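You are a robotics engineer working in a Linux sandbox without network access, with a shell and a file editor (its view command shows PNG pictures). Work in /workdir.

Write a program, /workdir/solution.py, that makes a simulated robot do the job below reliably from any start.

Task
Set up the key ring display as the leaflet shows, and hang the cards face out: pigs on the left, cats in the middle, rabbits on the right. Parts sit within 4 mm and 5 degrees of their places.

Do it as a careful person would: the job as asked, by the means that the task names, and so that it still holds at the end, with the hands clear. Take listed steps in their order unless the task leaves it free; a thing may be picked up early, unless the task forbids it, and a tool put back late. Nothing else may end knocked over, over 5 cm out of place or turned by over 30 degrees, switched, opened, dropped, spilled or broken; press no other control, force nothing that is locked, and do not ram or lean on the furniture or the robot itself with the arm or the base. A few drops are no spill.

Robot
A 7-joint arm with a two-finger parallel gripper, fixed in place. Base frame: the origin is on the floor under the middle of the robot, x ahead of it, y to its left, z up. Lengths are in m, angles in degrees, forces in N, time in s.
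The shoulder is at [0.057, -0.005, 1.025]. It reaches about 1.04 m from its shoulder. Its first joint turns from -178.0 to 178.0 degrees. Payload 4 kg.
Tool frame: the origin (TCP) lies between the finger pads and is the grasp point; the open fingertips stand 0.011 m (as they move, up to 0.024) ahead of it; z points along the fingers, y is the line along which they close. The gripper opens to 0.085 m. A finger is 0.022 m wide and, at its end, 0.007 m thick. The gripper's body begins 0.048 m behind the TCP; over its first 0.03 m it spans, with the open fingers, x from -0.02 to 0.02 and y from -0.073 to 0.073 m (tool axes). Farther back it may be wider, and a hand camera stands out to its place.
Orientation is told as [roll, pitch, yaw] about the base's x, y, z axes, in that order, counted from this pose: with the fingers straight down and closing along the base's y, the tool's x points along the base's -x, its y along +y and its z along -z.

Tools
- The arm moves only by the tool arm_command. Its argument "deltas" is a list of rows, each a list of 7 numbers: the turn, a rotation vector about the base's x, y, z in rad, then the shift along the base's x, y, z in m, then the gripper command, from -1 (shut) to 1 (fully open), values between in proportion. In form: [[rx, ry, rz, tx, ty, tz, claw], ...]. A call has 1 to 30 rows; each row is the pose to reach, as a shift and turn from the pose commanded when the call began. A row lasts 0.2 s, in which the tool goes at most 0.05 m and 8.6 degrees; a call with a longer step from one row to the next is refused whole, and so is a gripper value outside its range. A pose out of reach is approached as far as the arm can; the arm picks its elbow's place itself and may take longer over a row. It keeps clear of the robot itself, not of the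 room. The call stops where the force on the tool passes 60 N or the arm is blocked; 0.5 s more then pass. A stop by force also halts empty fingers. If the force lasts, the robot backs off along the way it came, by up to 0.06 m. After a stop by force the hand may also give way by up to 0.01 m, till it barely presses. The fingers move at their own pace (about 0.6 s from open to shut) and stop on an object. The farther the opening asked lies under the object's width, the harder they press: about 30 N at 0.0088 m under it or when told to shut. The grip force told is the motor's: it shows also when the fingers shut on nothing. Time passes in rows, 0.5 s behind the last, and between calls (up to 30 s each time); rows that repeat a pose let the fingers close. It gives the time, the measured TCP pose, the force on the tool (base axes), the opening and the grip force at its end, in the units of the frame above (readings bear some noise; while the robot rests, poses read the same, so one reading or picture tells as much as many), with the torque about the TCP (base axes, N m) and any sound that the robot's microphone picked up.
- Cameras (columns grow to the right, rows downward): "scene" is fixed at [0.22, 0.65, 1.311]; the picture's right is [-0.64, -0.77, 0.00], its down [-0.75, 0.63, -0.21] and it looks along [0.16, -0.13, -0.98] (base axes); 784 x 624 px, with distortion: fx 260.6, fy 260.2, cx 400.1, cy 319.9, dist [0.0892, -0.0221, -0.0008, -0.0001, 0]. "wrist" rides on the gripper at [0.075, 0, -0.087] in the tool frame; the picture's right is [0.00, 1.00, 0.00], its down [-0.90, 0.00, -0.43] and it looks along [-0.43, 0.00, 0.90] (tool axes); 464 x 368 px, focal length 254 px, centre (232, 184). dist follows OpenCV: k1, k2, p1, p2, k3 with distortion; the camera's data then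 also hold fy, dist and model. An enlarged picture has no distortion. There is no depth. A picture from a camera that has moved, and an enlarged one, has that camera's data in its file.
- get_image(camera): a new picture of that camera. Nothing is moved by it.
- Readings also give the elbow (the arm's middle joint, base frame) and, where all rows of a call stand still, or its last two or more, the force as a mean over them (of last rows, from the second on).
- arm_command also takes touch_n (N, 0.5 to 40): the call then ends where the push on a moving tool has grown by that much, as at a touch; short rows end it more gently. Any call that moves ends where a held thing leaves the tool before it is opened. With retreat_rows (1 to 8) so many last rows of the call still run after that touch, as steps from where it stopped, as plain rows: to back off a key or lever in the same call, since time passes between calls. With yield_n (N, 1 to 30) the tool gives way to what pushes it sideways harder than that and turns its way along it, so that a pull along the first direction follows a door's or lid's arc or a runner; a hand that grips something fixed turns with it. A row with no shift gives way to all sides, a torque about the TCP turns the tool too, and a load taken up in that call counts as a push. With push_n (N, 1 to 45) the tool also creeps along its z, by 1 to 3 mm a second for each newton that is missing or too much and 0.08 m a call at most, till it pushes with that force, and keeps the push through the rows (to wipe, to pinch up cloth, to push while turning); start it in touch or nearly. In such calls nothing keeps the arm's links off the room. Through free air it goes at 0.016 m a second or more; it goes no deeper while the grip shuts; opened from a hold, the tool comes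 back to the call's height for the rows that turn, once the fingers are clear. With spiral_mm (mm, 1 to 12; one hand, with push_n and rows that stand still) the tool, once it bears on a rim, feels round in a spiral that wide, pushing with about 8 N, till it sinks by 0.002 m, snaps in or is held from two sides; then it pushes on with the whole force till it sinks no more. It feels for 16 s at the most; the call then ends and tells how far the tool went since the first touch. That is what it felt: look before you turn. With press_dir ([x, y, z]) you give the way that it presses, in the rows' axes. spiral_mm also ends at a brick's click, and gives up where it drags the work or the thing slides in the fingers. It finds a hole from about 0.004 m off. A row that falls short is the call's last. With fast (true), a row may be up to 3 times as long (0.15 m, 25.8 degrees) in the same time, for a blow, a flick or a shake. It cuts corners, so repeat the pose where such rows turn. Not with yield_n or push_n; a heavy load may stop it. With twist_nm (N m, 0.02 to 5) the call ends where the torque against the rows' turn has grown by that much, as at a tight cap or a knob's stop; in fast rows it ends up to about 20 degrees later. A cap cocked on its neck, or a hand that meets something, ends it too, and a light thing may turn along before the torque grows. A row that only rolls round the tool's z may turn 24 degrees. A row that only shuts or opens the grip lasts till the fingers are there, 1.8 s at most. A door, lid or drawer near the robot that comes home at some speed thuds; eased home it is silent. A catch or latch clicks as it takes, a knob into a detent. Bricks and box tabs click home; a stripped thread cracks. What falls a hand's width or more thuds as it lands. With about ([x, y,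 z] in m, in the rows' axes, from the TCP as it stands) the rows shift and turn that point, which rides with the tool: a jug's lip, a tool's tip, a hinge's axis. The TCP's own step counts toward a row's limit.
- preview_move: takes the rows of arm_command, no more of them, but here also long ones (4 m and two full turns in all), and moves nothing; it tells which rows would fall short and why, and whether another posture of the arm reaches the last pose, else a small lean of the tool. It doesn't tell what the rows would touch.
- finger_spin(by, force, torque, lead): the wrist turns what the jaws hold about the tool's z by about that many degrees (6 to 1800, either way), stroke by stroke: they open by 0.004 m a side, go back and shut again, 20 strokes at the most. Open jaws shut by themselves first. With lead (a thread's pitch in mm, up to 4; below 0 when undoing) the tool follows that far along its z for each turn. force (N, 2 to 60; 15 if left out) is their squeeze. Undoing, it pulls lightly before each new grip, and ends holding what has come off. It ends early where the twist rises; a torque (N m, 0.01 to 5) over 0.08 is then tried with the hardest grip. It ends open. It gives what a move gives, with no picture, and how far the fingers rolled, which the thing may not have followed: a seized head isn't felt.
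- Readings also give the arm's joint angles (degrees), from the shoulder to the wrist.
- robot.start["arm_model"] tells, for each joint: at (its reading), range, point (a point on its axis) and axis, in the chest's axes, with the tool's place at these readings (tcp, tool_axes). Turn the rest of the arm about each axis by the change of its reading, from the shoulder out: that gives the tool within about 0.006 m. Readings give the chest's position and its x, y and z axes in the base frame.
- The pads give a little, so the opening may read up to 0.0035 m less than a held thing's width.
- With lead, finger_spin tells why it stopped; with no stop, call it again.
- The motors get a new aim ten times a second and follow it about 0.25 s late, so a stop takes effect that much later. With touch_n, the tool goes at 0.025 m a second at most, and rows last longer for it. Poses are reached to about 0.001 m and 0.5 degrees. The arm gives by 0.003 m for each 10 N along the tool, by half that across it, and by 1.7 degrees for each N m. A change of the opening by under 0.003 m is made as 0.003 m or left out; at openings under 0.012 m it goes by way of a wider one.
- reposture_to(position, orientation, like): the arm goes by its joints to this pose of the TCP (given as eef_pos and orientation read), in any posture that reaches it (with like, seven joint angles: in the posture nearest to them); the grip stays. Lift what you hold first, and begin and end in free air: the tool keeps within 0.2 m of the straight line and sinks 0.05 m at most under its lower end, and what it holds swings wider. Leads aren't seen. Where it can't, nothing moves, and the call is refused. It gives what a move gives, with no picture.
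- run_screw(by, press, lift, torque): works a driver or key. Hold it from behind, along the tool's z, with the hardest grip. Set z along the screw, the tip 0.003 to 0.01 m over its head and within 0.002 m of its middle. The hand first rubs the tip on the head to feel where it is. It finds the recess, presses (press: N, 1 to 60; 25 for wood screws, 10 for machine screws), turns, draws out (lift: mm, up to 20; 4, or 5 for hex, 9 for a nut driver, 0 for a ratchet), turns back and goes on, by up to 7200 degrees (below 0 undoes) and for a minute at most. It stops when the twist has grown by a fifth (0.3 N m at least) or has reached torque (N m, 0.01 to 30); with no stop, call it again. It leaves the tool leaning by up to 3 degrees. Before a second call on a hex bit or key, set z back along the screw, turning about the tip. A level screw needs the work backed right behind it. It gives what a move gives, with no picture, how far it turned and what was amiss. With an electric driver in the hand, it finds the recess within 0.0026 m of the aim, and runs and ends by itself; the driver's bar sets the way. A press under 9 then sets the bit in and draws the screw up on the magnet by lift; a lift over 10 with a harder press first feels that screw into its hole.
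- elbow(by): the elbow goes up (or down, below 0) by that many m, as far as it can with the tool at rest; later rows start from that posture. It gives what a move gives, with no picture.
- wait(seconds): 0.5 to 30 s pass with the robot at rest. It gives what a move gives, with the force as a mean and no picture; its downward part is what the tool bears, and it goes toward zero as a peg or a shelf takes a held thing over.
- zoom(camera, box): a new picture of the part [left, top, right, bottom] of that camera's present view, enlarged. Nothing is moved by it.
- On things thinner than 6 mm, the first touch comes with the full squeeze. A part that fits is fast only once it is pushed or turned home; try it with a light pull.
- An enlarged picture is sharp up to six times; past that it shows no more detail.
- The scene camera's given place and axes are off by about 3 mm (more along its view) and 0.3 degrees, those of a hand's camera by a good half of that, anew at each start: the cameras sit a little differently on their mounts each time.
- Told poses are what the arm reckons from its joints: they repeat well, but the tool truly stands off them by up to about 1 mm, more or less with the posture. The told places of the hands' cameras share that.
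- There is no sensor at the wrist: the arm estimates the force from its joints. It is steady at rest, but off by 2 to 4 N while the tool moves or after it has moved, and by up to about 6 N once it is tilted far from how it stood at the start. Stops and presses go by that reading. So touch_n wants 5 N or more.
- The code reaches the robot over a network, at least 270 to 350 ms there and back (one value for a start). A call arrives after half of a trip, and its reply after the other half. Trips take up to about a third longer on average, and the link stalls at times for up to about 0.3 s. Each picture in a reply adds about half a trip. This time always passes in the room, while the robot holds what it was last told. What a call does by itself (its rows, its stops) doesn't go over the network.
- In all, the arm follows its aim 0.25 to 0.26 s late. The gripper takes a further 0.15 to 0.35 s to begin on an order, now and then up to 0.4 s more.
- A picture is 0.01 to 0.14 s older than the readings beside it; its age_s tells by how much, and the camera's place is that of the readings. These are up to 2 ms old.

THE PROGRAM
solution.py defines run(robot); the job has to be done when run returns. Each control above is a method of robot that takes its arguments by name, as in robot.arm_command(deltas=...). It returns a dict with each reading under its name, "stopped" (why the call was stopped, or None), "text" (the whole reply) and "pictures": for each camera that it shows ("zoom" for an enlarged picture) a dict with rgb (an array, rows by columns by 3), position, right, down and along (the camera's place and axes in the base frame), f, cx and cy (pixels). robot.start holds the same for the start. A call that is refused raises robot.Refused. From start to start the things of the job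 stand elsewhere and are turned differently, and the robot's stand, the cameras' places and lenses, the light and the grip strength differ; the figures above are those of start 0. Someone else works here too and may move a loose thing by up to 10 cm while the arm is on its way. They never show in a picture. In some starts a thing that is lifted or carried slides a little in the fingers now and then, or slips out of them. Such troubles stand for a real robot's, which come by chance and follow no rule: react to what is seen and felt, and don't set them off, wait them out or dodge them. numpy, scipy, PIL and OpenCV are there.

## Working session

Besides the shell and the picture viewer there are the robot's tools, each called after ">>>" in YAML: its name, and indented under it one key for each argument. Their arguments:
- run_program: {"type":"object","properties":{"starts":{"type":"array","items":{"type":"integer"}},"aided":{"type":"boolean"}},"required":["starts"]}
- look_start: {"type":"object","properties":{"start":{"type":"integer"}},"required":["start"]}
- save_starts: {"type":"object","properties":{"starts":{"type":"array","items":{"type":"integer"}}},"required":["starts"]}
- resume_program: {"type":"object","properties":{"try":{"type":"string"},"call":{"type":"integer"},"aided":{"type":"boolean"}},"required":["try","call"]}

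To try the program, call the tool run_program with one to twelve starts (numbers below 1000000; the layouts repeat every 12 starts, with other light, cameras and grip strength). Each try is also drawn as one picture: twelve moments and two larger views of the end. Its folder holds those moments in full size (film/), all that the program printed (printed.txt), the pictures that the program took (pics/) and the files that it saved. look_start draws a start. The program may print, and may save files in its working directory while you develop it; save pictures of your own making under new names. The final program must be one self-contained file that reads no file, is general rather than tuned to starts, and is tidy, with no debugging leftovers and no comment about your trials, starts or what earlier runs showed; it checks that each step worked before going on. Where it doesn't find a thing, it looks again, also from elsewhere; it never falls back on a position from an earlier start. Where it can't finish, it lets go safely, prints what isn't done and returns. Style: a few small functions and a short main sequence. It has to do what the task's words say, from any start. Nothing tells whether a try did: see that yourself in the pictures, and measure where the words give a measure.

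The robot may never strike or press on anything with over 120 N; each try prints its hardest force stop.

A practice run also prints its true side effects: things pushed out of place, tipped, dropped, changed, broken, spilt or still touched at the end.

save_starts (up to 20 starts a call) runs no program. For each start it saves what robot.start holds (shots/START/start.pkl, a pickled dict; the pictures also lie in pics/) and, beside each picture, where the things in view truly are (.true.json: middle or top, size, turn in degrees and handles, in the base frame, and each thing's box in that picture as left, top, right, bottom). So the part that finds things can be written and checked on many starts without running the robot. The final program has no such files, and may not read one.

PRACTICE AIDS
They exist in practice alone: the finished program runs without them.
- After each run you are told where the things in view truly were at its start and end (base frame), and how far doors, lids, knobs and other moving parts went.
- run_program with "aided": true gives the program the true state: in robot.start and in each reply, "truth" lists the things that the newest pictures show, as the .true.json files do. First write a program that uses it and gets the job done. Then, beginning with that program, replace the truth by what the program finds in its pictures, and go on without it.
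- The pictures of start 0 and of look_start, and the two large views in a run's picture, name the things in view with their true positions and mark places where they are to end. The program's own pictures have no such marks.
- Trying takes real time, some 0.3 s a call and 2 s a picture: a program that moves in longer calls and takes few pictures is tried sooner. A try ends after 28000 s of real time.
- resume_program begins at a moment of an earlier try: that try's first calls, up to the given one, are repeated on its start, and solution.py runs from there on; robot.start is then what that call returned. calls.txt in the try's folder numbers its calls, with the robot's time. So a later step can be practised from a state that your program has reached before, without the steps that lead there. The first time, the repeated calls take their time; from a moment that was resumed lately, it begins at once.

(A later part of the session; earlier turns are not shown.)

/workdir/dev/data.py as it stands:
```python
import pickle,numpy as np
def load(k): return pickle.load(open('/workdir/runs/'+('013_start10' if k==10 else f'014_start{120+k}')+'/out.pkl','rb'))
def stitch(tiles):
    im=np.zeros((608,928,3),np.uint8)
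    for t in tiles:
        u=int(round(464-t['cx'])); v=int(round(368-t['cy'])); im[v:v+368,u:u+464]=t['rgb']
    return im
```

```bash
cd /workdir; wc -l src/*; ls tmp dev
```

```text
   165 src/a_geometry.py
    86 src/b_kinematics.py
   167 src/c_motion.py
   107 src/d_shapes.py
   132 src/e_kit.py
   292 src/f_vision.py
   141 src/g_bench.py
   113 src/h_camera.py
   274 src/i_plan.py
   287 src/j_look.py
   243 src/k_handle.py
   111 src/l_job.py
  2118 total
dev:
build.py
close.py
close2.py
data.py
e.py
fm.py
hooks.py
lib.py
mast.py
sub.py
x0.py
xcal.py
xcreep.py
xfine.py
xfine2.py
xhover.py
xmove.py
xpress.py
xrock.py
xup.py

tmp:
a.png
b.png
bench0.pkl
bench1.pkl
bench10.pkl
bench11.pkl
bench2.pkl
bench3.pkl
bench4.pkl
bench5.pkl
bench6.pkl
bench7.pkl
bench8.pkl
bench9.pkl
bun.py
c.py
cl.py
e.py
e1.py
f.py
f2.py
f3.py
m.py
m0.png
m1.png
m2.png
mo.py
mont.py
o1
o2
p.py
pg.py
rf.py
s.py
sc.py
sv0.png
sv1.png
sv10.png
sv11.png
sv2.png
sv3.png
sv4.png
sv5.png
sv6.png
sv7.png
sv8.png
sv9.png
t.py
t1.py
t2.py
tr.py
v.py
y.py
```

```bash
cd /workdir; export OMP_NUM_THREADS=1 OPENBLAS_NUM_THREADS=1; python dev/build.py; python -c "import py_compile;py_compile.compile('solution.py',doraise=True)"; wc solution.py; cat dev/build.py; cat dev/lib.py; cat dev/sub.py
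```

```text
  2234  14541 118277 solution.py
"""python dev/build.py [final] [key=value ..]   from=RUNDIR:CALL resumes"""
import sys,glob,re
src=''.join(open(f).read() for f in sorted(glob.glob('/workdir/src/*.py')))
if 'final' in sys.argv: src=re.sub(r'\n *FITLOG\(.*','',src)
else:
    cfg={a.split('=')[0]:a.split('=')[1] for a in sys.argv[1:]}; cfg={k:int(v) if v.lstrip('-').isdigit() else v for k,v in cfg.items()}
    if 'from' in cfg:
        r,c=cfg.pop('from').split(':'); cfg.update(state=glob.glob(f'/workdir/runs/{r}*/state/{c}.pkl')[0]); cfg.setdefault('call',int(c)); cfg.setdefault('skip',1)
    src+='\nCFG = %r\n'%cfg+open('/workdir/dev/hooks.py').read()
    if 'exp' in cfg: src+=open(f'/workdir/dev/{cfg["exp"]}.py').read()
compile(src,'solution.py','exec'); open('/workdir/solution.py','w').write(src)
import sys,glob,json,pickle,time
sys.path.insert(0,'/workdir/dev')
for f in sorted(glob.glob('/workdir/src/*.py')): exec(compile(open(f).read(),f,'exec'))
np.set_printoptions(linewidth=200,suppress=True,precision=2)
def fileview(f,white=np.float32([-0.02,-0.01,4.9]),corr=EYE):
    j=json.load(open(f[:-4]+'.json')); return picview(dict(j,rgb=cv2.imread(f)[...,::-1]),white,corr)
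def picview(j,white=np.float32([-0.02,-0.01,4.9]),corr=EYE):
    C=facing(j['along'],j['right'],j['position'])@corr
    v=View(j['rgb'],C,j['f'],np.array([j['cx'],j['cy']])-0.5,white); v.raw=j['rgb']; return v
def draw(v,items,k=1,screens=NO_BOXES):
    im=cv2.resize(np.ascontiguousarray(np.uint8(getattr(v,'raw',v.rgb))[...,::-1]),None,fx=k,fy=k,interpolation=cv2.INTER_CUBIC)
    for s,T in items:
        m=apply(T,s.edges[:,0]); e=s.edges[:,1]@T[:3,:3].T; e=unit(e)*np.minimum(norm(e,axis=1),0.008)[:,None]
        ok=showing(s,apply(inv(T),v.eye[None]))[0]&~hidden(v.eye,m,np.concatenate([screens,T@s.screens]))
        for a,b in zip((v.pixels(m-e/4)[ok]+0.5)*k-0.5,(v.pixels(m+e/4)[ok]+0.5)*k-0.5):
            if abs(a).max()<5000: cv2.line(im,tuple(np.int32(a*16)),tuple(np.int32(b*16)),(255,0,0) if 'blue' not in s.name else (0,0,255),1,cv2.LINE_AA,4)
    return im
def rect(v,T,xr,yr,n=460):
    """plane z=0 of T, mm ranges, with ticks"""
    s=max(xr[1]-xr[0],yr[1]-yr[0])/n
    x,y=np.meshgrid(xr[0]+s*np.arange(n),yr[1]-s*np.arange(n))
    p=v.pixels(apply(T,np.stack([x,y,0*x],-1).reshape(-1,3)*MM)).reshape(n,n,2)
    im=cv2.remap(np.ascontiguousarray(v.raw[...,::-1]),np.float32(p),None,cv2.INTER_CUBIC)
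    g=[t for t in (2,5,10,20,50) if t/s>=36][0]
    for t in np.arange(-400,400,g):
        u=int(round((t-xr[0])/s)); w=int(round((yr[1]-t)/s))
        if 0<=u<n: im[::3,u]=(255,0,0); cv2.putText(im,str(t),(u+1,10),0,0.35,(255,255,0),1)
        if 0<=w<n: im[w,::3]=(255,0,0); cv2.putText(im,str(t),(1,w-1),0,0.35,(255,255,0),1)
    return im
def mont(I,cols,out='/workdir/tmp/a.png'):
    h=max(i.shape[0] for i in I); w=max(i.shape[1] for i in I)
    I=[cv2.copyMakeBorder(i,0,h-i.shape[0]+2,0,w-i.shape[1]+2,0) for i in I]
    while len(I)%cols: I.append(np.zeros_like(I[0]))
    cv2.imwrite(out,np.vstack([np.hstack(I[i:i+cols]) for i in range(0,len(I),cols)]))
from data import load,stitch
def toolof(r): return pose(Rotation.from_euler("xyz", r["orientation"], degrees=True).as_matrix()@FLIP,r['eef_pos'])
def pads_(width,a=1.5,b=6.6,c=3.3):
    s=Shape('pads',1.5); w=width/2/MM; tip=fingertip(width)/MM-c
    for g in (-1,1):
        s.line([(11,g*(w+a),tip-32),(11,g*(w+a),tip-2)],X).line([(11,g*w,tip),(11,g*(w+b-0.5),tip)],X,weight=3).line([(11,g*(w+b),tip-2),(11,g*(w+b),tip-32)],X)
        s.face(np.array([11,g*(w+4),tip-16])*MM,Y*2*MM,Z*15*MM,'grey')
    return s
def calib(o,**k):
    tl=[t for ts,r in o['survey'] for t in ts[::2]]; white=np.float32(np.median(np.concatenate([tones(t['rgb'])[::4,::4].reshape(-1,3) for t in tl]),0)+WHITE_FROM_BENCH)
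    ts,r=o['fing'][0]; T=toolof(r); V=[picview(t,white) for t in ts]; s=pads_(r['width'],**k); sp=leeway(0.01,0.01,3,3)
    P=climb(s,np.array([T]*3),V,sp); P=P[0][P[1].argmax()]; P=refine(s,P,T,V,sp)
    return white,shift(-origin(inv(T)@P)@LENS[:3,:3])
LOGS=[]
LENS = facing([-0.43, 0, 0.903], Y, [0.075, 0, -0.087])
def FITLOG(kind,start,best,views,shares,ok,axes): LOGS.append((kind and kind.shape.name,shares,ok))
NAMED={q.shape.name:q for q in [LEAFLET,PLINTH,HEADER,*CARDS,FINIAL,PANEL,POST,PEG,*PACKING]}
def benchof(k):
    th,F=pickle.load(open(f'/workdir/tmp/bench{k}.pkl','rb')); B=Bench(F); B.things=[Thing(NAMED[n],P) for n,P in th]; return B
def LOG(*a): LOGS.append(a)
def stitched(tiles,white,corr):
    im=np.float32(tiles[0]['rgb']); W=np.zeros((608,928,3),np.float32); N=np.zeros((608,928,1),np.float32)
    ramp=np.minimum(np.minimum(np.arange(368)+1,368-np.arange(368)),120)[:,None,None]
    for t in tiles:
        u=int(round(464-t['cx'])); v=int(round(368-t['cy'])); W[v:v+368,u:u+464]+=t['rgb']*ramp; N[v:v+368,u:u+464]+=ramp
    return picview(dict(tiles[0],rgb=W/N),white,corr)
def survey_views(o):
    white,corr=calib(o); V=[]
    for tiles,r in o['survey']:
        v=stitched(tiles,white,corr); v.screen(toolof(r)@hand_boxes(0.085)[:7]); V.append(v)
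    return V
def plan_view(B,extra=[]):
    im=np.full((230,400,3),255,np.uint8)
    def px(p): q=apply(inv(B.frame),p)[:,:2]/MM; return np.int32(np.stack([q[:,0]*0.38+200,140-q[:,1]*0.38],1))
    col={'pink':(180,120,255),'yellow':(0,200,255),'blue':(255,120,0),'green':(0,160,0),'white':(0,0,0),'red wood':(40,70,160)}
    for b,c in [(B.frame@BOARD,(200,200,200))]+[(b,col.get(t.kind.colour,(120,170,190))) for t in B.things for b in t.boxes]+extra:
        cv2.polylines(im,[cv2.convexHull(px(apply(b,CORNERS)))],True,c,1)
    P=B.one(PLINTH).pose; cv2.line(im,*px(apply(P,np.array([[-.08,-.052,0],[.08,-.052,0]]))).tolist(),(0,0,255),2)
    return im
class FakeArm(Arm):
    def __init__(self): pass
def state(run,call):
    st=pickle.load(open(glob.glob(f'/workdir/runs/{run}*/state/{call}.pkl')[0],'rb')); arm=FakeArm()
    e=Lookout.__new__(Lookout); e.arm,e.surveys=arm,1; e.camera=HandCamera.__new__(HandCamera); vars(e.camera).update(st['cam'],arm=arm)
    e.bench=b=Bench(st['frame']); b.things=[Thing(NAMED[n],P) for n,P in st['things']]; b.placed={STEPS[s]:b.things[t] for s,t in st['placed'].items()}
    arm.asked,arm.hold,arm.held=st['asked'],st['hold'],None if st['held'] is None else b.things[st['held']]
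    arm.joints,arm.tool,arm.width=st['joints'],st['tool'],st['armwidth']; h=Handler(e); h.width=st['width']; return h
def fitdata(run,n):
    name,start,best,axes,vs=pickle.load(open(glob.glob(f'/workdir/runs/{run}*/fits/{n}.pkl')[0],'rb')); V=[]
    for png,C,f,c,w,scr in vs:
        v=View(cv2.imdecode(png,1),C,f,c,w); v.raw=cv2.imdecode(png,1); v.screen(scr); v.scr=scr; V.append(v)
    return NAMED[name],start,best,axes,V
def bf(B,T): L=inv(B.frame)@T; return '%s x%s z%s'%((origin(L)/MM).round(1),L[:3,0],L[:3,2])
def same_cam(v,ref,xr,yr):
    """v resampled into ref's intrinsics (same camera pose assumed), cropped"""
    x,y=np.meshgrid(np.arange(*xr),np.arange(*yr)); p=(np.stack([x,y],-1)-ref.centre)/ref.f*v.f+v.centre
    return cv2.remap(np.ascontiguousarray(v.raw[...,::-1]),np.float32(p),None,cv2.INTER_CUBIC)
def toolat(run,call):
    import re
    for l in open(glob.glob(f'/workdir/runs/{run}*/moves.txt')[0]):
        if l.split()[0]==str(call):
            a=[np.array(x.split(),float) for x in re.findall(r'\[([^\]]*)\]',l.split(' q ')[0])]
            return toolof(dict(eef_pos=a[-2]*MM,orientation=a[-1]))
def sub(f,a,b,n=1):
    f='/workdir/'+f if '/' in f else __import__('glob').glob(f'/workdir/src/{f[0]}_*.py')[0]
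    s=open(f).read(); assert a in s,(f,a); open(f,'w').write(s.replace(a,b,n))
def cut(f,a,b,new):
    f='/workdir/'+f if '/' in f else __import__('glob').glob(f'/workdir/src/{f[0]}_*.py')[0]
    s=open(f).read(); i=s.index(a); j=s.index(b,i) if b else len(s); open(f,'w').write(s[:i]+new+s[j:])
```

```bash
cd /workdir; cat src/c_motion.py src/g_bench.py
```

```text
# ---------------------------------------------------------------- moving the arm

FLIP = np.diag([-1.0, 1, -1])
NO_BOXES = np.zeros((0, 4, 4))
BERTH = 25 * MM
STAND = np.array([box((-160, 130), (-100, 210), (600, 750)), box((10, 110), 100, (750, 1000)),
                  box((-100, -25), (135, 205), (750, 1500)), at(-30, 200, 1520) @ turn(Z, 45) @ box(100, 230, 90)])


def between(first, last, degrees=3):
    """Postures along the straight way in joint space."""
    return np.linspace(first, last, int(np.abs(last - first).max() / degrees) + 2)


def swings_wide(first, last):
    """Whether the tool strays too far from the straight line for one reposture."""
    way = origin(links(between(first, last))[2])
    aside = norm(way - np.linspace(way[0], way[-1], len(way)), axis=1).max()
    return aside > 0.12 or way[:, 2].min() < min(way[0, 2], way[-1, 2]) - 0.03


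class Arm:
    """The robot with its last readings, the opening asked of its fingers, and what it holds at which pose in the tool."""

    def __init__(self, robot):
        self.robot, self.asked, self.gripped, self.held, self.hold = robot, OPEN, 0, None, EYE
        self.note(robot.start)

    def take(self, thing):
        self.held, self.hold = thing, inv(self.tool) @ thing.pose

    def boxes(self):
        """The hand and what it holds, in the tool frame."""
        return np.concatenate([hand_boxes(self.width), self.hold @ self.held.kind.shape.boxes if self.held else NO_BOXES])

    def screens(self):
        """What of the hand and its load hides things from its camera, in the tool frame."""
        return np.concatenate([hand_screens(self.width), self.hold @ self.held.kind.shape.screens if self.held else NO_BOXES])

    def note(self, reply):
        rotation = Rotation.from_euler("xyz", reply["orientation"], degrees=True).as_matrix()
        self.tool, self.joints = pose(rotation @ FLIP, reply["eef_pos"]), np.array(reply["joint angles"])
        self.width, self.force, self.reply = reply["width"], np.array(reply["force"]), reply
        if self.held:
            self.held.pose = self.tool @ self.hold
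            if self.width < self.gripped - 3.5 * MM:
                self.held.lost, self.held = True, None
                raise Trouble("a thing slipped out of the fingers")
        return reply["stopped"]

    def rows(self, steps, **options):
        claw = float(np.clip(2 * self.asked / OPEN - 1, -1, 1))
        return self.note(self.robot.arm_command(deltas=[[*map(float, step), claw] for step in steps], **options))

    def fingers(self, opening):
        self.asked = opening
        self.rows(np.zeros((4, 6)))

    def follow(self, poses, **options):
        """Go through these poses, one a row. Gives the reason if the move was stopped."""
        last = self.tool
        for first in range(0, len(poses), 30):
            part = poses[first:first + 30]
            stopped, last = self.rows(step_between(last, part), **options), part[-1]
            if stopped:
                return stopped

    def line(self, goal, pace=0.025, **options):
        return self.follow(straight(self.tool, goal, pace), **options)

    def go(self, goal, pace=0.025):
        """Go straight through free air, and make sure of having arrived."""
        for _ in range(2):
            if self.line(goal, pace):
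                raise Trouble("the arm met something")
            distance, angle = apart(self.tool, goal)
            if distance < 1.5 * MM and angle < 1:
                return
        if distance > 3 * MM or angle > 2:
            raise Trouble("the arm fell short of a pose")

    def feel(self, goal, way, pace, force=6):
        """Come to the goal along a direction, unless something is in the way: a touch that is felt twice in the
        same spot. Gives whether the way was free."""
        left = np.inf
        for _ in range(5):
            before, left = left, (origin(goal) - origin(self.tool)) @ way
            if before - left < MM or before < np.inf and left < 3 * MM:
                break
            if not self.follow(straight(shift(-left * way) @ goal, goal, pace), touch_n=force):
                return True
            pace = min(pace, 2 * MM)
        return False

    def bodies(self, joints):
        return np.concatenate([links(joints)[2][:, None] @ self.boxes(), arm_boxes(joints)], 1)

    def stops(self, goal, obstacles):
        """Free postures round the way to a goal, those with the least detour first."""
        stops = self.joints + np.clip(rng.uniform(-0.3, 1.3, (300, 1)), 0, 1) * (goal - self.joints)
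        stops += rng.normal(size=(300, 7)) * rng.uniform(3, 35, (300, 1)) * [0.5, 0.7, 0.5, 0.7, 0.7, 0.7, 0.7]
        stops = stops[(np.abs(stops) < JOINT_LIMITS).all(1) & (stops[:, 3] > 10)]
        stops = stops[clearance(self.bodies(stops), obstacles) > BERTH]
        low = np.maximum(SHOULDER[2] - origin(links(stops)[2])[:, 2], 0)
        return stops[np.argsort(norm(stops - self.joints, axis=1) + norm(stops - goal, axis=1) + 300 * low)]

    def route(self, goal, obstacles):
        """Postures from here to the goal with free straight ways between them, or None. The ways keep a berth from
        each obstacle as wide as their ends do, and shun the posture with both shoulder and wrist stretched straight."""
        ends = np.array([self.joints, goal])
        bodies, bent = self.bodies(ends), min(np.hypot(ends[:, 1], ends[:, 5]).min(), 25) - 3
        grace = [BERTH - clearance(bodies, [obstacle], BERTH).min() for obstacle in obstacles]

        def free(joints):
            return (np.hypot(joints[:, 1], joints[:, 5]).min() > bent
                    and clearance(self.bodies(joints), obstacles, BERTH, grace).min() > BERTH - 3 * MM)

        def joined(ways, stop):
            """The first of these ways, or one that ends near the stop, led on to the stop; None if none is free."""
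            near = sorted(ways[1:], key=lambda way: norm(way[-1] - stop) + 15 * len(way))
            return next((way + [stop] for way in ways[:1] + near[:2] if free(between(way[-1], stop))), None)

        leaving, arriving = [[self.joints]], [[goal]]
        if clearance(bodies[1:], obstacles)[0] < 5 * MM:
            return None
        if joined(leaving, goal):
            return [goal]
        for _ in range(3):
            for stop in self.stops(goal, obstacles)[::2]:
                out, back = joined(leaving, stop), joined(arriving, stop)
                if out and back:
                    return out[1:] + back[-2::-1]
                leaving, arriving = leaving + [out] * bool(out), arriving + [back] * bool(back)

    def reposture(self, joints, splits=3):
        """Go by the joints, in halves where the way is too curved for one go."""
        if not (splits and swings_wide(self.joints, joints)):
            tool = links(joints)[2]
            with warnings.catch_warnings():
                warnings.simplefilter("ignore")
                angles = Rotation.from_matrix(tool[:3, :3] @ FLIP).as_euler("xyz", degrees=True)
            try:
                if self.note(self.robot.reposture_to(position=origin(tool).tolist(), orientation=angles.tolist(),
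                                                     like=joints.tolist())):
                    raise Trouble("the arm met something on its way")
                return True
            except self.robot.Refused:
                splits = min(splits, 2)
        return splits and self.reposture((self.joints + joints) / 2, splits - 1) and self.reposture(joints, splits - 1)

    def reach(self, goal, obstacles, then=()):
        """Go round the obstacles to a pose, in a posture from which straight moves reach the poses in then.
        Gives whether there is a way."""
        ((joints,), (cost,)), obstacles = efforts(np.array([[goal, *then]])), np.concatenate([obstacles, STAND])
        cost += 0.004 * np.abs(joints - self.joints).max(1)
        cost += 100 * np.maximum(0.02 - clearance(arm_boxes(joints), obstacles), 0)
        for best in np.argsort(cost)[:min(5, np.isfinite(cost).sum())]:
            stops = self.route(reaching(goal, joints[best]), obstacles)
            if stops and all(self.reposture(stop) for stop in stops):
                return True
        return False

    def travel(self, goal, obstacles, then=()):
        if not self.reach(goal, obstacles, then):
            raise Trouble("the arm found no way")


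# ---------------------------------------------------------------- finding things on the bench

WORK_AREA = box(1070, (-215, 340), 2000)


def lowest(shape, poses):
    """The height of the lowest corner at each pose."""
    return apply(poses[..., None, :, :] @ shape.boxes, CORNERS)[..., 2].min((-1, -2))


def within(region, points):
    return (np.abs(apply(inv(region), points)) < 1).all(-1)


def all_boxes(things, part="boxes"):
    return np.concatenate([NO_BOXES] + [getattr(thing, part) for thing in things])


def best_few(poses, scores, count):
    """The best poses that differ from each other."""
    poses, kept = poses[np.argsort(-scores)], []
    while len(poses) and len(kept) < count:
        kept.append(poses[0])
        distance, angle = apart(poses, poses[0])
        poses = poses[(distance > 0.015) | (angle > 25)]
    return np.array(kept)


def patches(view, colour, join, wanted, count=800):
    """Rays through the patches of a colour, most of them near a patch's middle; gaps of join pixels are closed."""
    mask = cv2.morphologyEx(np.uint8(view.map(colour, 2) > 0.1), cv2.MORPH_CLOSE, np.ones((join, join)))
    _, labels, stats, middles = cv2.connectedComponentsWithStats(mask)
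    rows, columns = np.nonzero(labels)
    pixels, labels = np.stack([columns, rows], 1), labels[rows, columns]
    chance = wanted(view.rays(pixels)) / np.sqrt(stats[labels, cv2.CC_STAT_AREA])
    if not chance.any():
        return np.zeros((0, 3))
    drawn = rng.choice(len(pixels), count, p=chance / chance.sum())
    middles = middles[labels[drawn]]
    return view.rays(middles + (pixels[drawn] - middles) * rng.uniform(0, 1, (count, 1)) ** 2)


def frame_through(poses):
    """The frame of the board, from the poses of its holders."""
    seen, packed = origin(np.array(poses)), origin(np.array(list(PACKING.values())))
    twist = turn(Z, heading(seen[1:].mean(0) - seen[0]) - heading(packed[1:].mean(0) - packed[0]))
    return shift(seen.mean(0)) @ twist @ shift(-packed.mean(0))


class Bench:
    """What is known of the bench: the frame of the kit's board, and the things on and around it."""

    def __init__(self, frame):
        self.frame, self.things, self.placed = frame, [], {}

    def all(self, kind):
        return [thing for thing in self.things if thing.kind is kind]

    def one(self, kind):
        if not self.all(kind):
            raise Trouble(f"the {kind.shape.name} is not to be seen")
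        return self.all(kind)[0]

    def boxes(self, *without, part="boxes"):
        return all_boxes([thing for thing in self.things if thing not in without], part)

    def ground(self):
        return self.frame @ [BOARD, TABLE]

    def obstacles(self, *without):
        return np.concatenate([self.ground(), self.boxes(*without)])

    def display(self):
        """The broad parts of the display so far, and all of them as one thing."""
        broad = {step: part for step, part in self.placed.items() if step.kind in (PLINTH, POST, PANEL, HEADER)}
        shape = joined(*[(step.kind.shape, step.pose) for step in broad])
        return broad.values(), Thing(Kind(shape, "red wood", 1, [EYE], least=(0.45, 0, 0)), level(self.one(PLINTH).pose))

    def stand(self, T):
        """Take the display to stand at this pose, with all its parts in their places."""
        for step, part in self.placed.items():
            part.pose = T @ step.rest

    def homes(self, kind):
        """The poses in which a kind of part is packed."""
        if kind in LAID_OUT:
            return self.frame @ np.reshape(LAID_OUT[kind], (-1, 4, 4))
        holder, poses, _ = SLOTS[kind]
        return self.one(holder).pose @ poses @ (at(y=-3.3) @ turn(X, 6) if kind in CARDS else EYE)

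    def floor(self):
        """The boxes that things can lie on."""
        return np.concatenate([self.ground(), all_boxes([thing for thing in self.things if thing.kind in (PLINTH, *PACKING)])])

    def holds(self, points):
        """Which points are on the part of the bench where things may lie."""
        return within(self.frame @ WORK_AREA, points) & ~within(self.one(LEAFLET).pose @ box(440, (0, 400), 1000), points)

    def guesses(self, kind, view):
        """Poses in which a thing would lie where the view shows its colour."""
        def reach(rays, height):
            return view.eye + rays * ((height - view.eye[2]) / rays[:, 2])[:, None]

        rays = np.concatenate([patches(view, kind.colour, join, lambda rays: self.holds(reach(rays, self.frame[2, 3])))
                               for join in (7, 55)])
        poses = turn(Z, rng.uniform(0, 360, len(rays))) @ rng.choice(kind.lies, len(rays))
        if kind in CARDS and len(poses):
            poses = pose(spin(rng.normal(size=(len(rays), 3)) * 0.15)) @ poses
        heights = view.eye[2] + rays[:, 2] * np.minimum(entering(view.eye, rays, self.floor()), 2)
        poses[:, :3, 3] = reach(rays, heights - lowest(kind.shape, poses))
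        return poses

    def search(self, kind, views):
        """Look all over the views for one more thing of a kind."""
        poses = self.homes(kind) if kind is LEAFLET else np.concatenate([self.guesses(kind, view) for view in views])
        if not len(poses):
            return None
        tilt = 12 if kind in CARDS else 2 if kind is FINIAL else 0.7
        poses = best_few(poses, match(kind.shape, poses, views, 4 * MM), 10)
        poses = best_few(*climb(kind.shape, poses, views, leeway(tilt, 10, 10, 4)), 8 // len(kind.alike) if kind in CARDS else 1)
        return fit(kind, products(poses, kind.alike), views, leeway(tilt / 2, 3, 3, 2))

    def missing(self):
        return [kind for kind in KINDS if len(self.all(kind)) < kind.count]

    def add(self, thing, views):
        self.things.append(thing)
        for view in views:
            view.screen(thing.screens, afresh=False)
            for colour in {thing.kind.colour, "white"} if thing.kind in CARDS else {thing.kind.colour}:
                view.spend(colour, thing.boxes)

    def find(self, kind, starts, views, spread):
        """Add a thing of this kind at each of the starts where the views show one."""
        for start in starts[np.argsort(-match(kind.shape, starts, views, 2 * MM))]:
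            if len(self.all(kind)) < kind.count and agreement(kind, start, views)[1] > 0.5 * kind.least[1]:
                found = fit(kind, [start] * 2, views, spread)
                if found is not None:
                    self.add(Thing(kind, settled(kind, found)), views)
```

```bash
cd /workdir; cat src/i_plan.py
```

```text
# ---------------------------------------------------------------- places

@dataclass(eq=False)
class Place:
    """A pose for a part: the way out of it, how deep the part is in, the mouths (holder, point) it goes into, and how
    it sags once let go. As drawn, it is told in the axes of its base, and a holder is the place of an earlier part."""
    kind: Kind
    pose: np.ndarray
    out: np.ndarray = field(default_factory=Z.copy)
    depth: float = 0.0
    mouths: list = field(default_factory=list)
    base: Kind = PLINTH
    drawn: "Place" = None
    risk: float = 0.0
    sag: np.ndarray = field(default_factory=EYE.copy)

    @property
    def rest(self):
        return self.pose @ self.sag

    def points(self):
        return np.array([origin(holder.pose @ shift(point)) for holder, point in self.mouths])

    def way(self, *gaps):
        """Poses of the part when it is out of the mouth by these gaps."""
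        return shift((self.depth + np.array(gaps))[:, None] * self.out) @ self.pose

    def turned_like(self, T):
        """Of the poses that are the same as this one, the nearest to T."""
        poses = self.pose @ self.kind.same
        return poses[apart(poses, T)[1].argmin()]

    def has(self, thing, roughly=False):
        distance, angle = (8 * MM, 15) if roughly or self.kind in CARDS else (5 * MM, 9)
        off, askew = apart(self.rest @ self.kind.same, thing.pose)
        return thing.kind is self.kind and ((off < distance) & (askew < angle + 7.5 * (len(self.kind.same) > 1))).any()


def sagging(out=0.0, aside=0.0):
    """How a peg lies in its hole: the lower the more mm it is out, and so many degrees aside."""
    return at(y=-0.4, z=-13) @ turn(X, 6 + 1.5 * out) @ turn(Y, aside) @ at(z=13 + out)


def leaflet_steps():
    """The parts' places on the plinth in the leaflet's order; a mouth names the step that set its holder."""
    steps = [Place(PLINTH, EYE)]
    posts = [Place(POST, at(s * 110, 12.5, 102) @ turn(Z, 90 + 90 * s), Z, 24 * MM, [(steps[0], (s * 110, 12.5, 15))])
             for s in (-1, 1)]
    grooves = [(post, (s * 103, 12.5, 213)) for s, post in zip((-1, 1), posts)]
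    panels = [Place(PANEL, at(0, 12.5, foot + 42), Z, (213 - foot) * MM, grooves) for foot in (15, 99)]
    steps += [*posts, *panels, Place(HEADER, at(0, 12.5, 209), Z, 30 * MM, grooves)]
    steps += [Place(FINIAL, at(s * 114.5, 12.5, 225.8), Z, 8.2 * MM, [(post, (s * 114.5, 12.5, 213))])
              for s, post in zip((-1, 1), posts)]
    for panel, height in zip(panels, (85, 169)):
        holes = at(np.array(COLUMNS), 5, height) @ turn(X, 78)
        pegs = [Place(PEG, hole @ at(z=13), hole[:3, 2], 12 * MM, [(panel, origin(hole) / MM)], sag=sagging()) for hole in holes]
        tips = [peg.rest @ at(z=25) @ turn(X, -4.7) for peg in pegs]
        steps += pegs + [Place(kind, shift(origin(tip @ at(z=-19))) @ turn(X, 3) @ at(z=-26.3), tip[:3, 2], 20.8 * MM,
                               [(peg, origin(tip) / MM)], sag=at(z=-1)) for kind, peg, tip in zip(CARDS, pegs, tips)]
    return steps


def slots(kind):
    """The places for a kind of part in its holder."""
    holder, poses, depth = SLOTS[kind]
    top = origin(holder.shape.boxes[0])[2] * 2
    return [Place(kind, T, Z, depth * MM, [(Place(holder, EYE), (origin(T) * [1, 1, 0] + top * Z) / MM)], holder, risk=0.3)
            for T in poses]


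STEPS = leaflet_steps()
STORES = [place for kind in SLOTS for place in slots(kind)]


def located(bench, drawn):
    """A drawn place as its base now stands, moved to where its mouths have been seen."""
    base = level(bench.one(drawn.base).pose)
    place = replace(drawn, pose=base @ drawn.pose, out=base[:3, :3] @ drawn.out, mouths=[], drawn=drawn)
    holders = [bench.placed.get(earlier) if earlier.mouths else bench.one(earlier.kind) for earlier, _ in drawn.mouths]
    if holders and None not in holders:
        points = np.array([point for _, point in drawn.mouths]) * MM
        place.mouths = [(holder, origin(inv(earlier.rest) @ shift(point)))
                        for holder, (earlier, _), point in zip(holders, drawn.mouths, points)]
        seen, points = place.points(), apply(base, points)
        twist = turn(Z, heading(seen[-1] - seen[0]) - heading(points[-1] - points[0]))
        place.pose = shift(seen.mean(0)) @ twist @ shift(-points.mean(0)) @ place.pose
    return place


def places_for(bench, kind, drawn):
    return [located(bench, place) for place in drawn if place.kind is kind and bench.all(place.base)]


def place_of(bench, thing):
    """Where a thing is, and how it comes out of there."""
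    for place in places_for(bench, thing.kind, STEPS[1:] + STORES):
        sunk = (origin(thing.pose) - origin(place.pose)) @ place.out
        if -0.01 < sunk < place.depth and any(Place(thing.kind, shift(sunk * place.out) @ place.pose @ T).has(thing, True)
                                              for T in thing.kind.alike):
            upright = thing.pose[:3, 2] * np.sign(thing.pose[2, 2])
            return Place(thing.kind, thing.pose, upright if place.out[2] > 0.9 else place.out, place.depth - sunk, place.mouths)
    return Place(thing.kind, thing.pose)


def topples(kind, T):
    """Whether a thing that is let go on the board at this pose falls over: a card that leans back sinks onto its back."""
    return kind in CARDS and -0.9 < T[2, 1] < -0.2


def landing(kind, T, share=1.0):
    """Where a thing that is let go on the board comes to lie, or is after that share of its way there."""
    if not topples(kind, T):
        return T
    foot = T @ at(z=-38 * np.sign(T[2, 2]))
    return nudged(foot, share * step_between(foot, facing(np.cross(Z, T[:3, 0]), T[:3, 0], origin(foot)))) @ inv(foot) @ T


def rests(bench, thing, shunned=NO_BOXES):
    """Free places where a thing can be put down for a while: in its holder, or on the board."""
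    kind, others = thing.kind, np.concatenate([bench.boxes(thing), shunned])
    places = [place for place in places_for(bench, kind, STORES * (kind not in CARDS))
              if clearance(place.pose @ kind.shape.boxes[None],
                           np.concatenate([bench.boxes(thing, place.mouths[0][0]), shunned]))[0] > 4 * MM]
    spots = bench.frame @ products(at(x=np.arange(-400, 401, 25)), at(y=np.arange(-130, 131, 26)))
    for (lie, risk), yaw in itertools.product(RESTING[kind], range(0, 360, 90 if len(kind.same) == 1 else 360)):
        lie = shift(-Z * lowest(kind.shape, lie)) @ turn(Z, yaw) @ lie
        bodies = (spots @ landing(kind, lie))[:, None] @ kind.shape.boxes
        on_board = within(bench.frame @ box(870, 320, 2000), apply(bodies[:, 0], CORNERS)).all(1)
        room = clearance(bodies, others, 0.06) * on_board
        worth = room - 0.1 * np.abs(norm((origin(spots) - SHOULDER)[:, :2], axis=1) - 0.5) + (room > 0.012)
        places += [Place(kind, spots[k] @ lie, risk=risk) for k in [worth.argmax()] if room[k] > 0.012]
    return places


# ---------------------------------------------------------------- grips

PLAY = 7 * MM
REGRIP = 1.0


@dataclass(eq=False)
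class Grip:
    """A tool pose in a part's axes, the part's width between the fingers, and how poor a hold that is."""
    pose: np.ndarray
    width: float
    flaw: float


def grips(kind, width, closing, pinches, bite, flaw=0.0, lever=0.0, step=15, past=None):
    """Grips across a part from all round the closing axis, with the fingertips bite mm past each pinch point, or
    with their leading corner past mm behind the part's xz plane. A pinch far off the middle is poorer by lever."""
    across = facing(np.roll(closing, 1), np.roll(closing, 2)) @ HALF_TURNS[[0] if len(kind.same) > 1 else [0, 3]]
    found = []
    for pinch, way in itertools.product(pinches, products(turn(closing, np.arange(0.0, 360, step)), across)):
        T = at(*pinch) @ way @ shift(Z * (bite * MM - fingertip(width * MM)))
        if past is not None:
            T = at(y=np.sign(way[1, 2] + 1e-6) * (past - 11 * abs(way[1, 0]))) @ T
        found.append(T)
    room = clearance(np.array(found)[:, None] @ hand_boxes(width * MM)[4:], kind.shape.boxes)
    return [Grip(T, width * MM, flaw + lever * norm(origin(T @ shift(Z * 0.012)))) for T, free in zip(found, room) if free > 0]


def along(axis, values, base=(0, 0, 0)):
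    return [np.array(base) + axis * value for value in values]


def card_grips(kind):
    return (grips(kind, 46, X, along(Z, (-22, -8, 6, 20)), 0, 0.8, 5, past=1.4)
            + grips(kind, 46, X, along(Z, (-22, -8, 6, 20)), 0, 0.3, 5, past=4.5)
            + grips(kind, 46, X, along(Z, (-20, -5, 10, 22)), 0, 0.0, 5, past=8)
            + grips(kind, 76, Z, along(X, (-8, 8)), 0, 2.0, past=1.4) + grips(kind, 76, Z, along(X, (-8, 8)), 0, 1.5, past=5)
            + grips(kind, 2.3, Y, along(X, (-12, 0, 12), 28 * Z), 4, 1.0, step=30))


GRIPS = {
    POST: (grips(POST, 30, Y, along(Z, (-90, -45, 0, 25, 50, 75, 95)), 8, 0, 12)
           + grips(POST, 30, X, along(Z, (-90, 0, 50, 95)), 8, 1, 12)),
    PANEL: grips(PANEL, 15, Y, along(X, range(-60, 61, 15), 28 * Z), 6, 0, 12, step=10),
    HEADER: (grips(HEADER, 15, Y, [(x, 0, z) for x in range(-75, 76, 25) for z in (-12, 12)], 6, 0, 12)
             + grips(HEADER, 52, Z, along(X, range(-90, 91, 30)), 0, 0.5, 12, past=6)
             + grips(HEADER, 52, Z, along(X, range(-60, 61, 30)), 0, 1.5, 12, past=2.5)),
    FINIAL: grips(FINIAL, 21.2, Y, [(0, 0, 0)], 6) + grips(FINIAL, 21.2, Y, [(0, 0, 3)], 6.5, 0.4),
    PEG: grips(PEG, 8, Y, along(Z, [17]), 1) + grips(PEG, 8, Y, along(Z, (0, 13)), 4, 3),
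    **{kind: card_grips(kind) for kind in CARDS}}
# How a part may be put down on the board, and how risky that is.
RESTING = {POST: [(turn(Y, -90), 0), (EYE, 0.3)], PANEL: [(EYE, 1)], FINIAL: [(EYE, 3)], PEG: [],
           HEADER: [(EYE, 0.3), (turn(Y, 90), 1), (turn(Y, -90), 1)],
           **{kind: list(zip(turn(X, np.array([104, -90, -18, -162])), (0.5, 0, 0.3, 0.5))) for kind in CARDS}}


@dataclass
class Handling:
    """How many mm under its width a thing is gripped and past its seat it is pressed, by how many degrees it may sit
    askew between the pads, and by how many mm the empty hand draws back and the thing is lifted out."""
    squeeze: float = 9
    press: float = 3
    wobble: float = 0.3
    back: float = 70
    lift: float = 40


HANDLING = {PLINTH: Handling(), POST: Handling(), PANEL: Handling(), HEADER: Handling(), FINIAL: Handling(6, 2.5, 3),
            PEG: Handling(9, 3, 1), **{kind: Handling(5, 0.3, 3, 45, 26) for kind in CARDS}}


def hand_way(place, tools):
    """For tool poses at a place: those with the empty hand drawn back, and those with the part lifted out."""
    handling = HANDLING[place.kind]
    back = tools[:, None] @ at(z=-handling.back * np.array([0, 0.2, 0.5, 1]))
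    return back, place.way(0.01, handling.lift * MM) @ inv(place.pose) @ tools[:, None]


def grip_costs(bench, camera, thing, place, choices, placing):
    """For each grip: the cost of using it at a place (inf: not possible) and the tool pose that does it best.
    At the end of the reach a board may be taken with a lean of the hand, which it follows as the fingers close."""
    leans = np.array([0.0, -8, 8] if place.kind in (PANEL, HEADER) and not placing else [0.0])
    leaning = at(z=10) @ turn(X, leans) @ at(z=-10)
    tools = np.concatenate([products(place.pose, place.kind.same, grip.pose, leaning) for grip in choices])
    widths, cost = np.repeat([[grip.width, grip.flaw / 2] for grip in choices], len(tools) // len(choices), 0).T
    cost += np.resize((10 if place.mouths else 2) * (leans != 0), len(cost))
    wrists = origin(tools) - HAND * tools[:, :3, 2]
    cost[(norm(wrists - SHOULDER, axis=1) > 0.731) | (tools[:, 2, 2] > 0.1)] = np.inf
    sunk = min(clearance(place.pose @ place.kind.shape.boxes[None], bench.ground())[0], 0)
    ground, others = np.concatenate([shift(Z * sunk) @ bench.ground(), STAND]), bench.boxes(thing)
    fall = landing(place.kind, place.pose, np.linspace([0], [1], 7)) if placing and topples(place.kind, place.pose) else NO_BOXES
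    around = np.concatenate([others, products(fall, place.kind.shape.boxes)])
    for width in np.unique(widths):
        these = np.flatnonzero((widths == width) & np.isfinite(cost))
        back, lifted = hand_way(place, tools[these])
        for poses, opening, boxes, least in ((back[:, :1], width, ground, -1.2 * MM), (back, width + PLAY, around, 0.8 * MM),
                                             (lifted, width, others, 2 * MM), (back[:, :1], width + PLAY, ground, -1.2 * MM)):
            left = np.isfinite(cost[these])
            bodies = poses[left][:, :, None] @ hand_boxes(opening)
            room = clearance(bodies.reshape(-1, poses.shape[1] * bodies.shape[2], 4, 4), boxes, 6 * MM)
            cost[these[left]] += np.where(room < least, np.inf, (6 * MM - room) * (80 if boxes is ground else 150))
    these = np.flatnonzero(np.isfinite(cost))
    if len(these):
        joints, effort = efforts(np.concatenate([way[:, ::-1][:, [0, -1]] for way in hand_way(place, tools[these])], 1))
        arm_room = clearance(arm_boxes(joints[np.arange(len(these)), effort.argmin(1)]), np.concatenate([ground, others]))
        cost[these] += effort.min(1) + np.where(arm_room < 0.012, np.inf, 0)
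    if placing and place.mouths:
        screens = bench.boxes(thing, part="screens")
        for k in np.flatnonzero(np.isfinite(cost)):
            cost[k] += blindness(camera, place, tools[k], widths[k], screens)
    cost, tools = cost.reshape(len(choices), -1), tools.reshape(len(choices), -1, 4, 4)
    return cost.min(1), tools[np.arange(len(choices)), cost.argmin(1)]


def blindness(camera, place, tool, width, screens):
    """How poorly the camera will see the mouths of a place, and the end of the part that goes in."""
    mouths = place.points()
    lifted = place.way(0.015)[0] @ inv(place.pose) @ tool
    eye, ends = origin(lifted @ camera.lens), mouths + 0.015 * place.out
    slant = np.degrees(np.arccos(unit(eye - mouths) @ place.out))
    outside = (np.abs(camera.pixels(lifted, mouths) - camera.size / 2) > camera.size / 2 - 15).any(1)
    covered = hidden(eye, ends, lifted @ hand_screens(width)) | hidden(eye, mouths + 2 * MM * place.out, screens)
    return (2 * outside + covered + 0.04 * np.maximum(np.abs(slant - 45) - 15, 0)).mean()


def stages(bench, camera, thing, goals, between):
    """The cost of going on from each place (the goals first), and of going on with each grip."""
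    def costs_at(place):
        return grip_costs(bench, camera, thing, place, GRIPS[thing.kind], True)[0]

    arriving = np.array([costs_at(place) for place in goals + between])
    leaving = np.array([costs_at(Place(thing.kind, landing(thing.kind, place.pose))) if topples(thing.kind, place.pose) else costs
                        for place, costs in zip(goals + between, arriving)])
    risks = np.array([place.risk for place in goals + between])
    further = risks + np.repeat([0, np.inf], [len(goals), len(between)])
    for _ in range(3):
        onward = (arriving + further[:, None]).min(0)
        further[len(goals):] = (risks + REGRIP + (leaving + onward).min(1))[len(goals):]
    return further, (arriving + further[:, None]).min(0)
```

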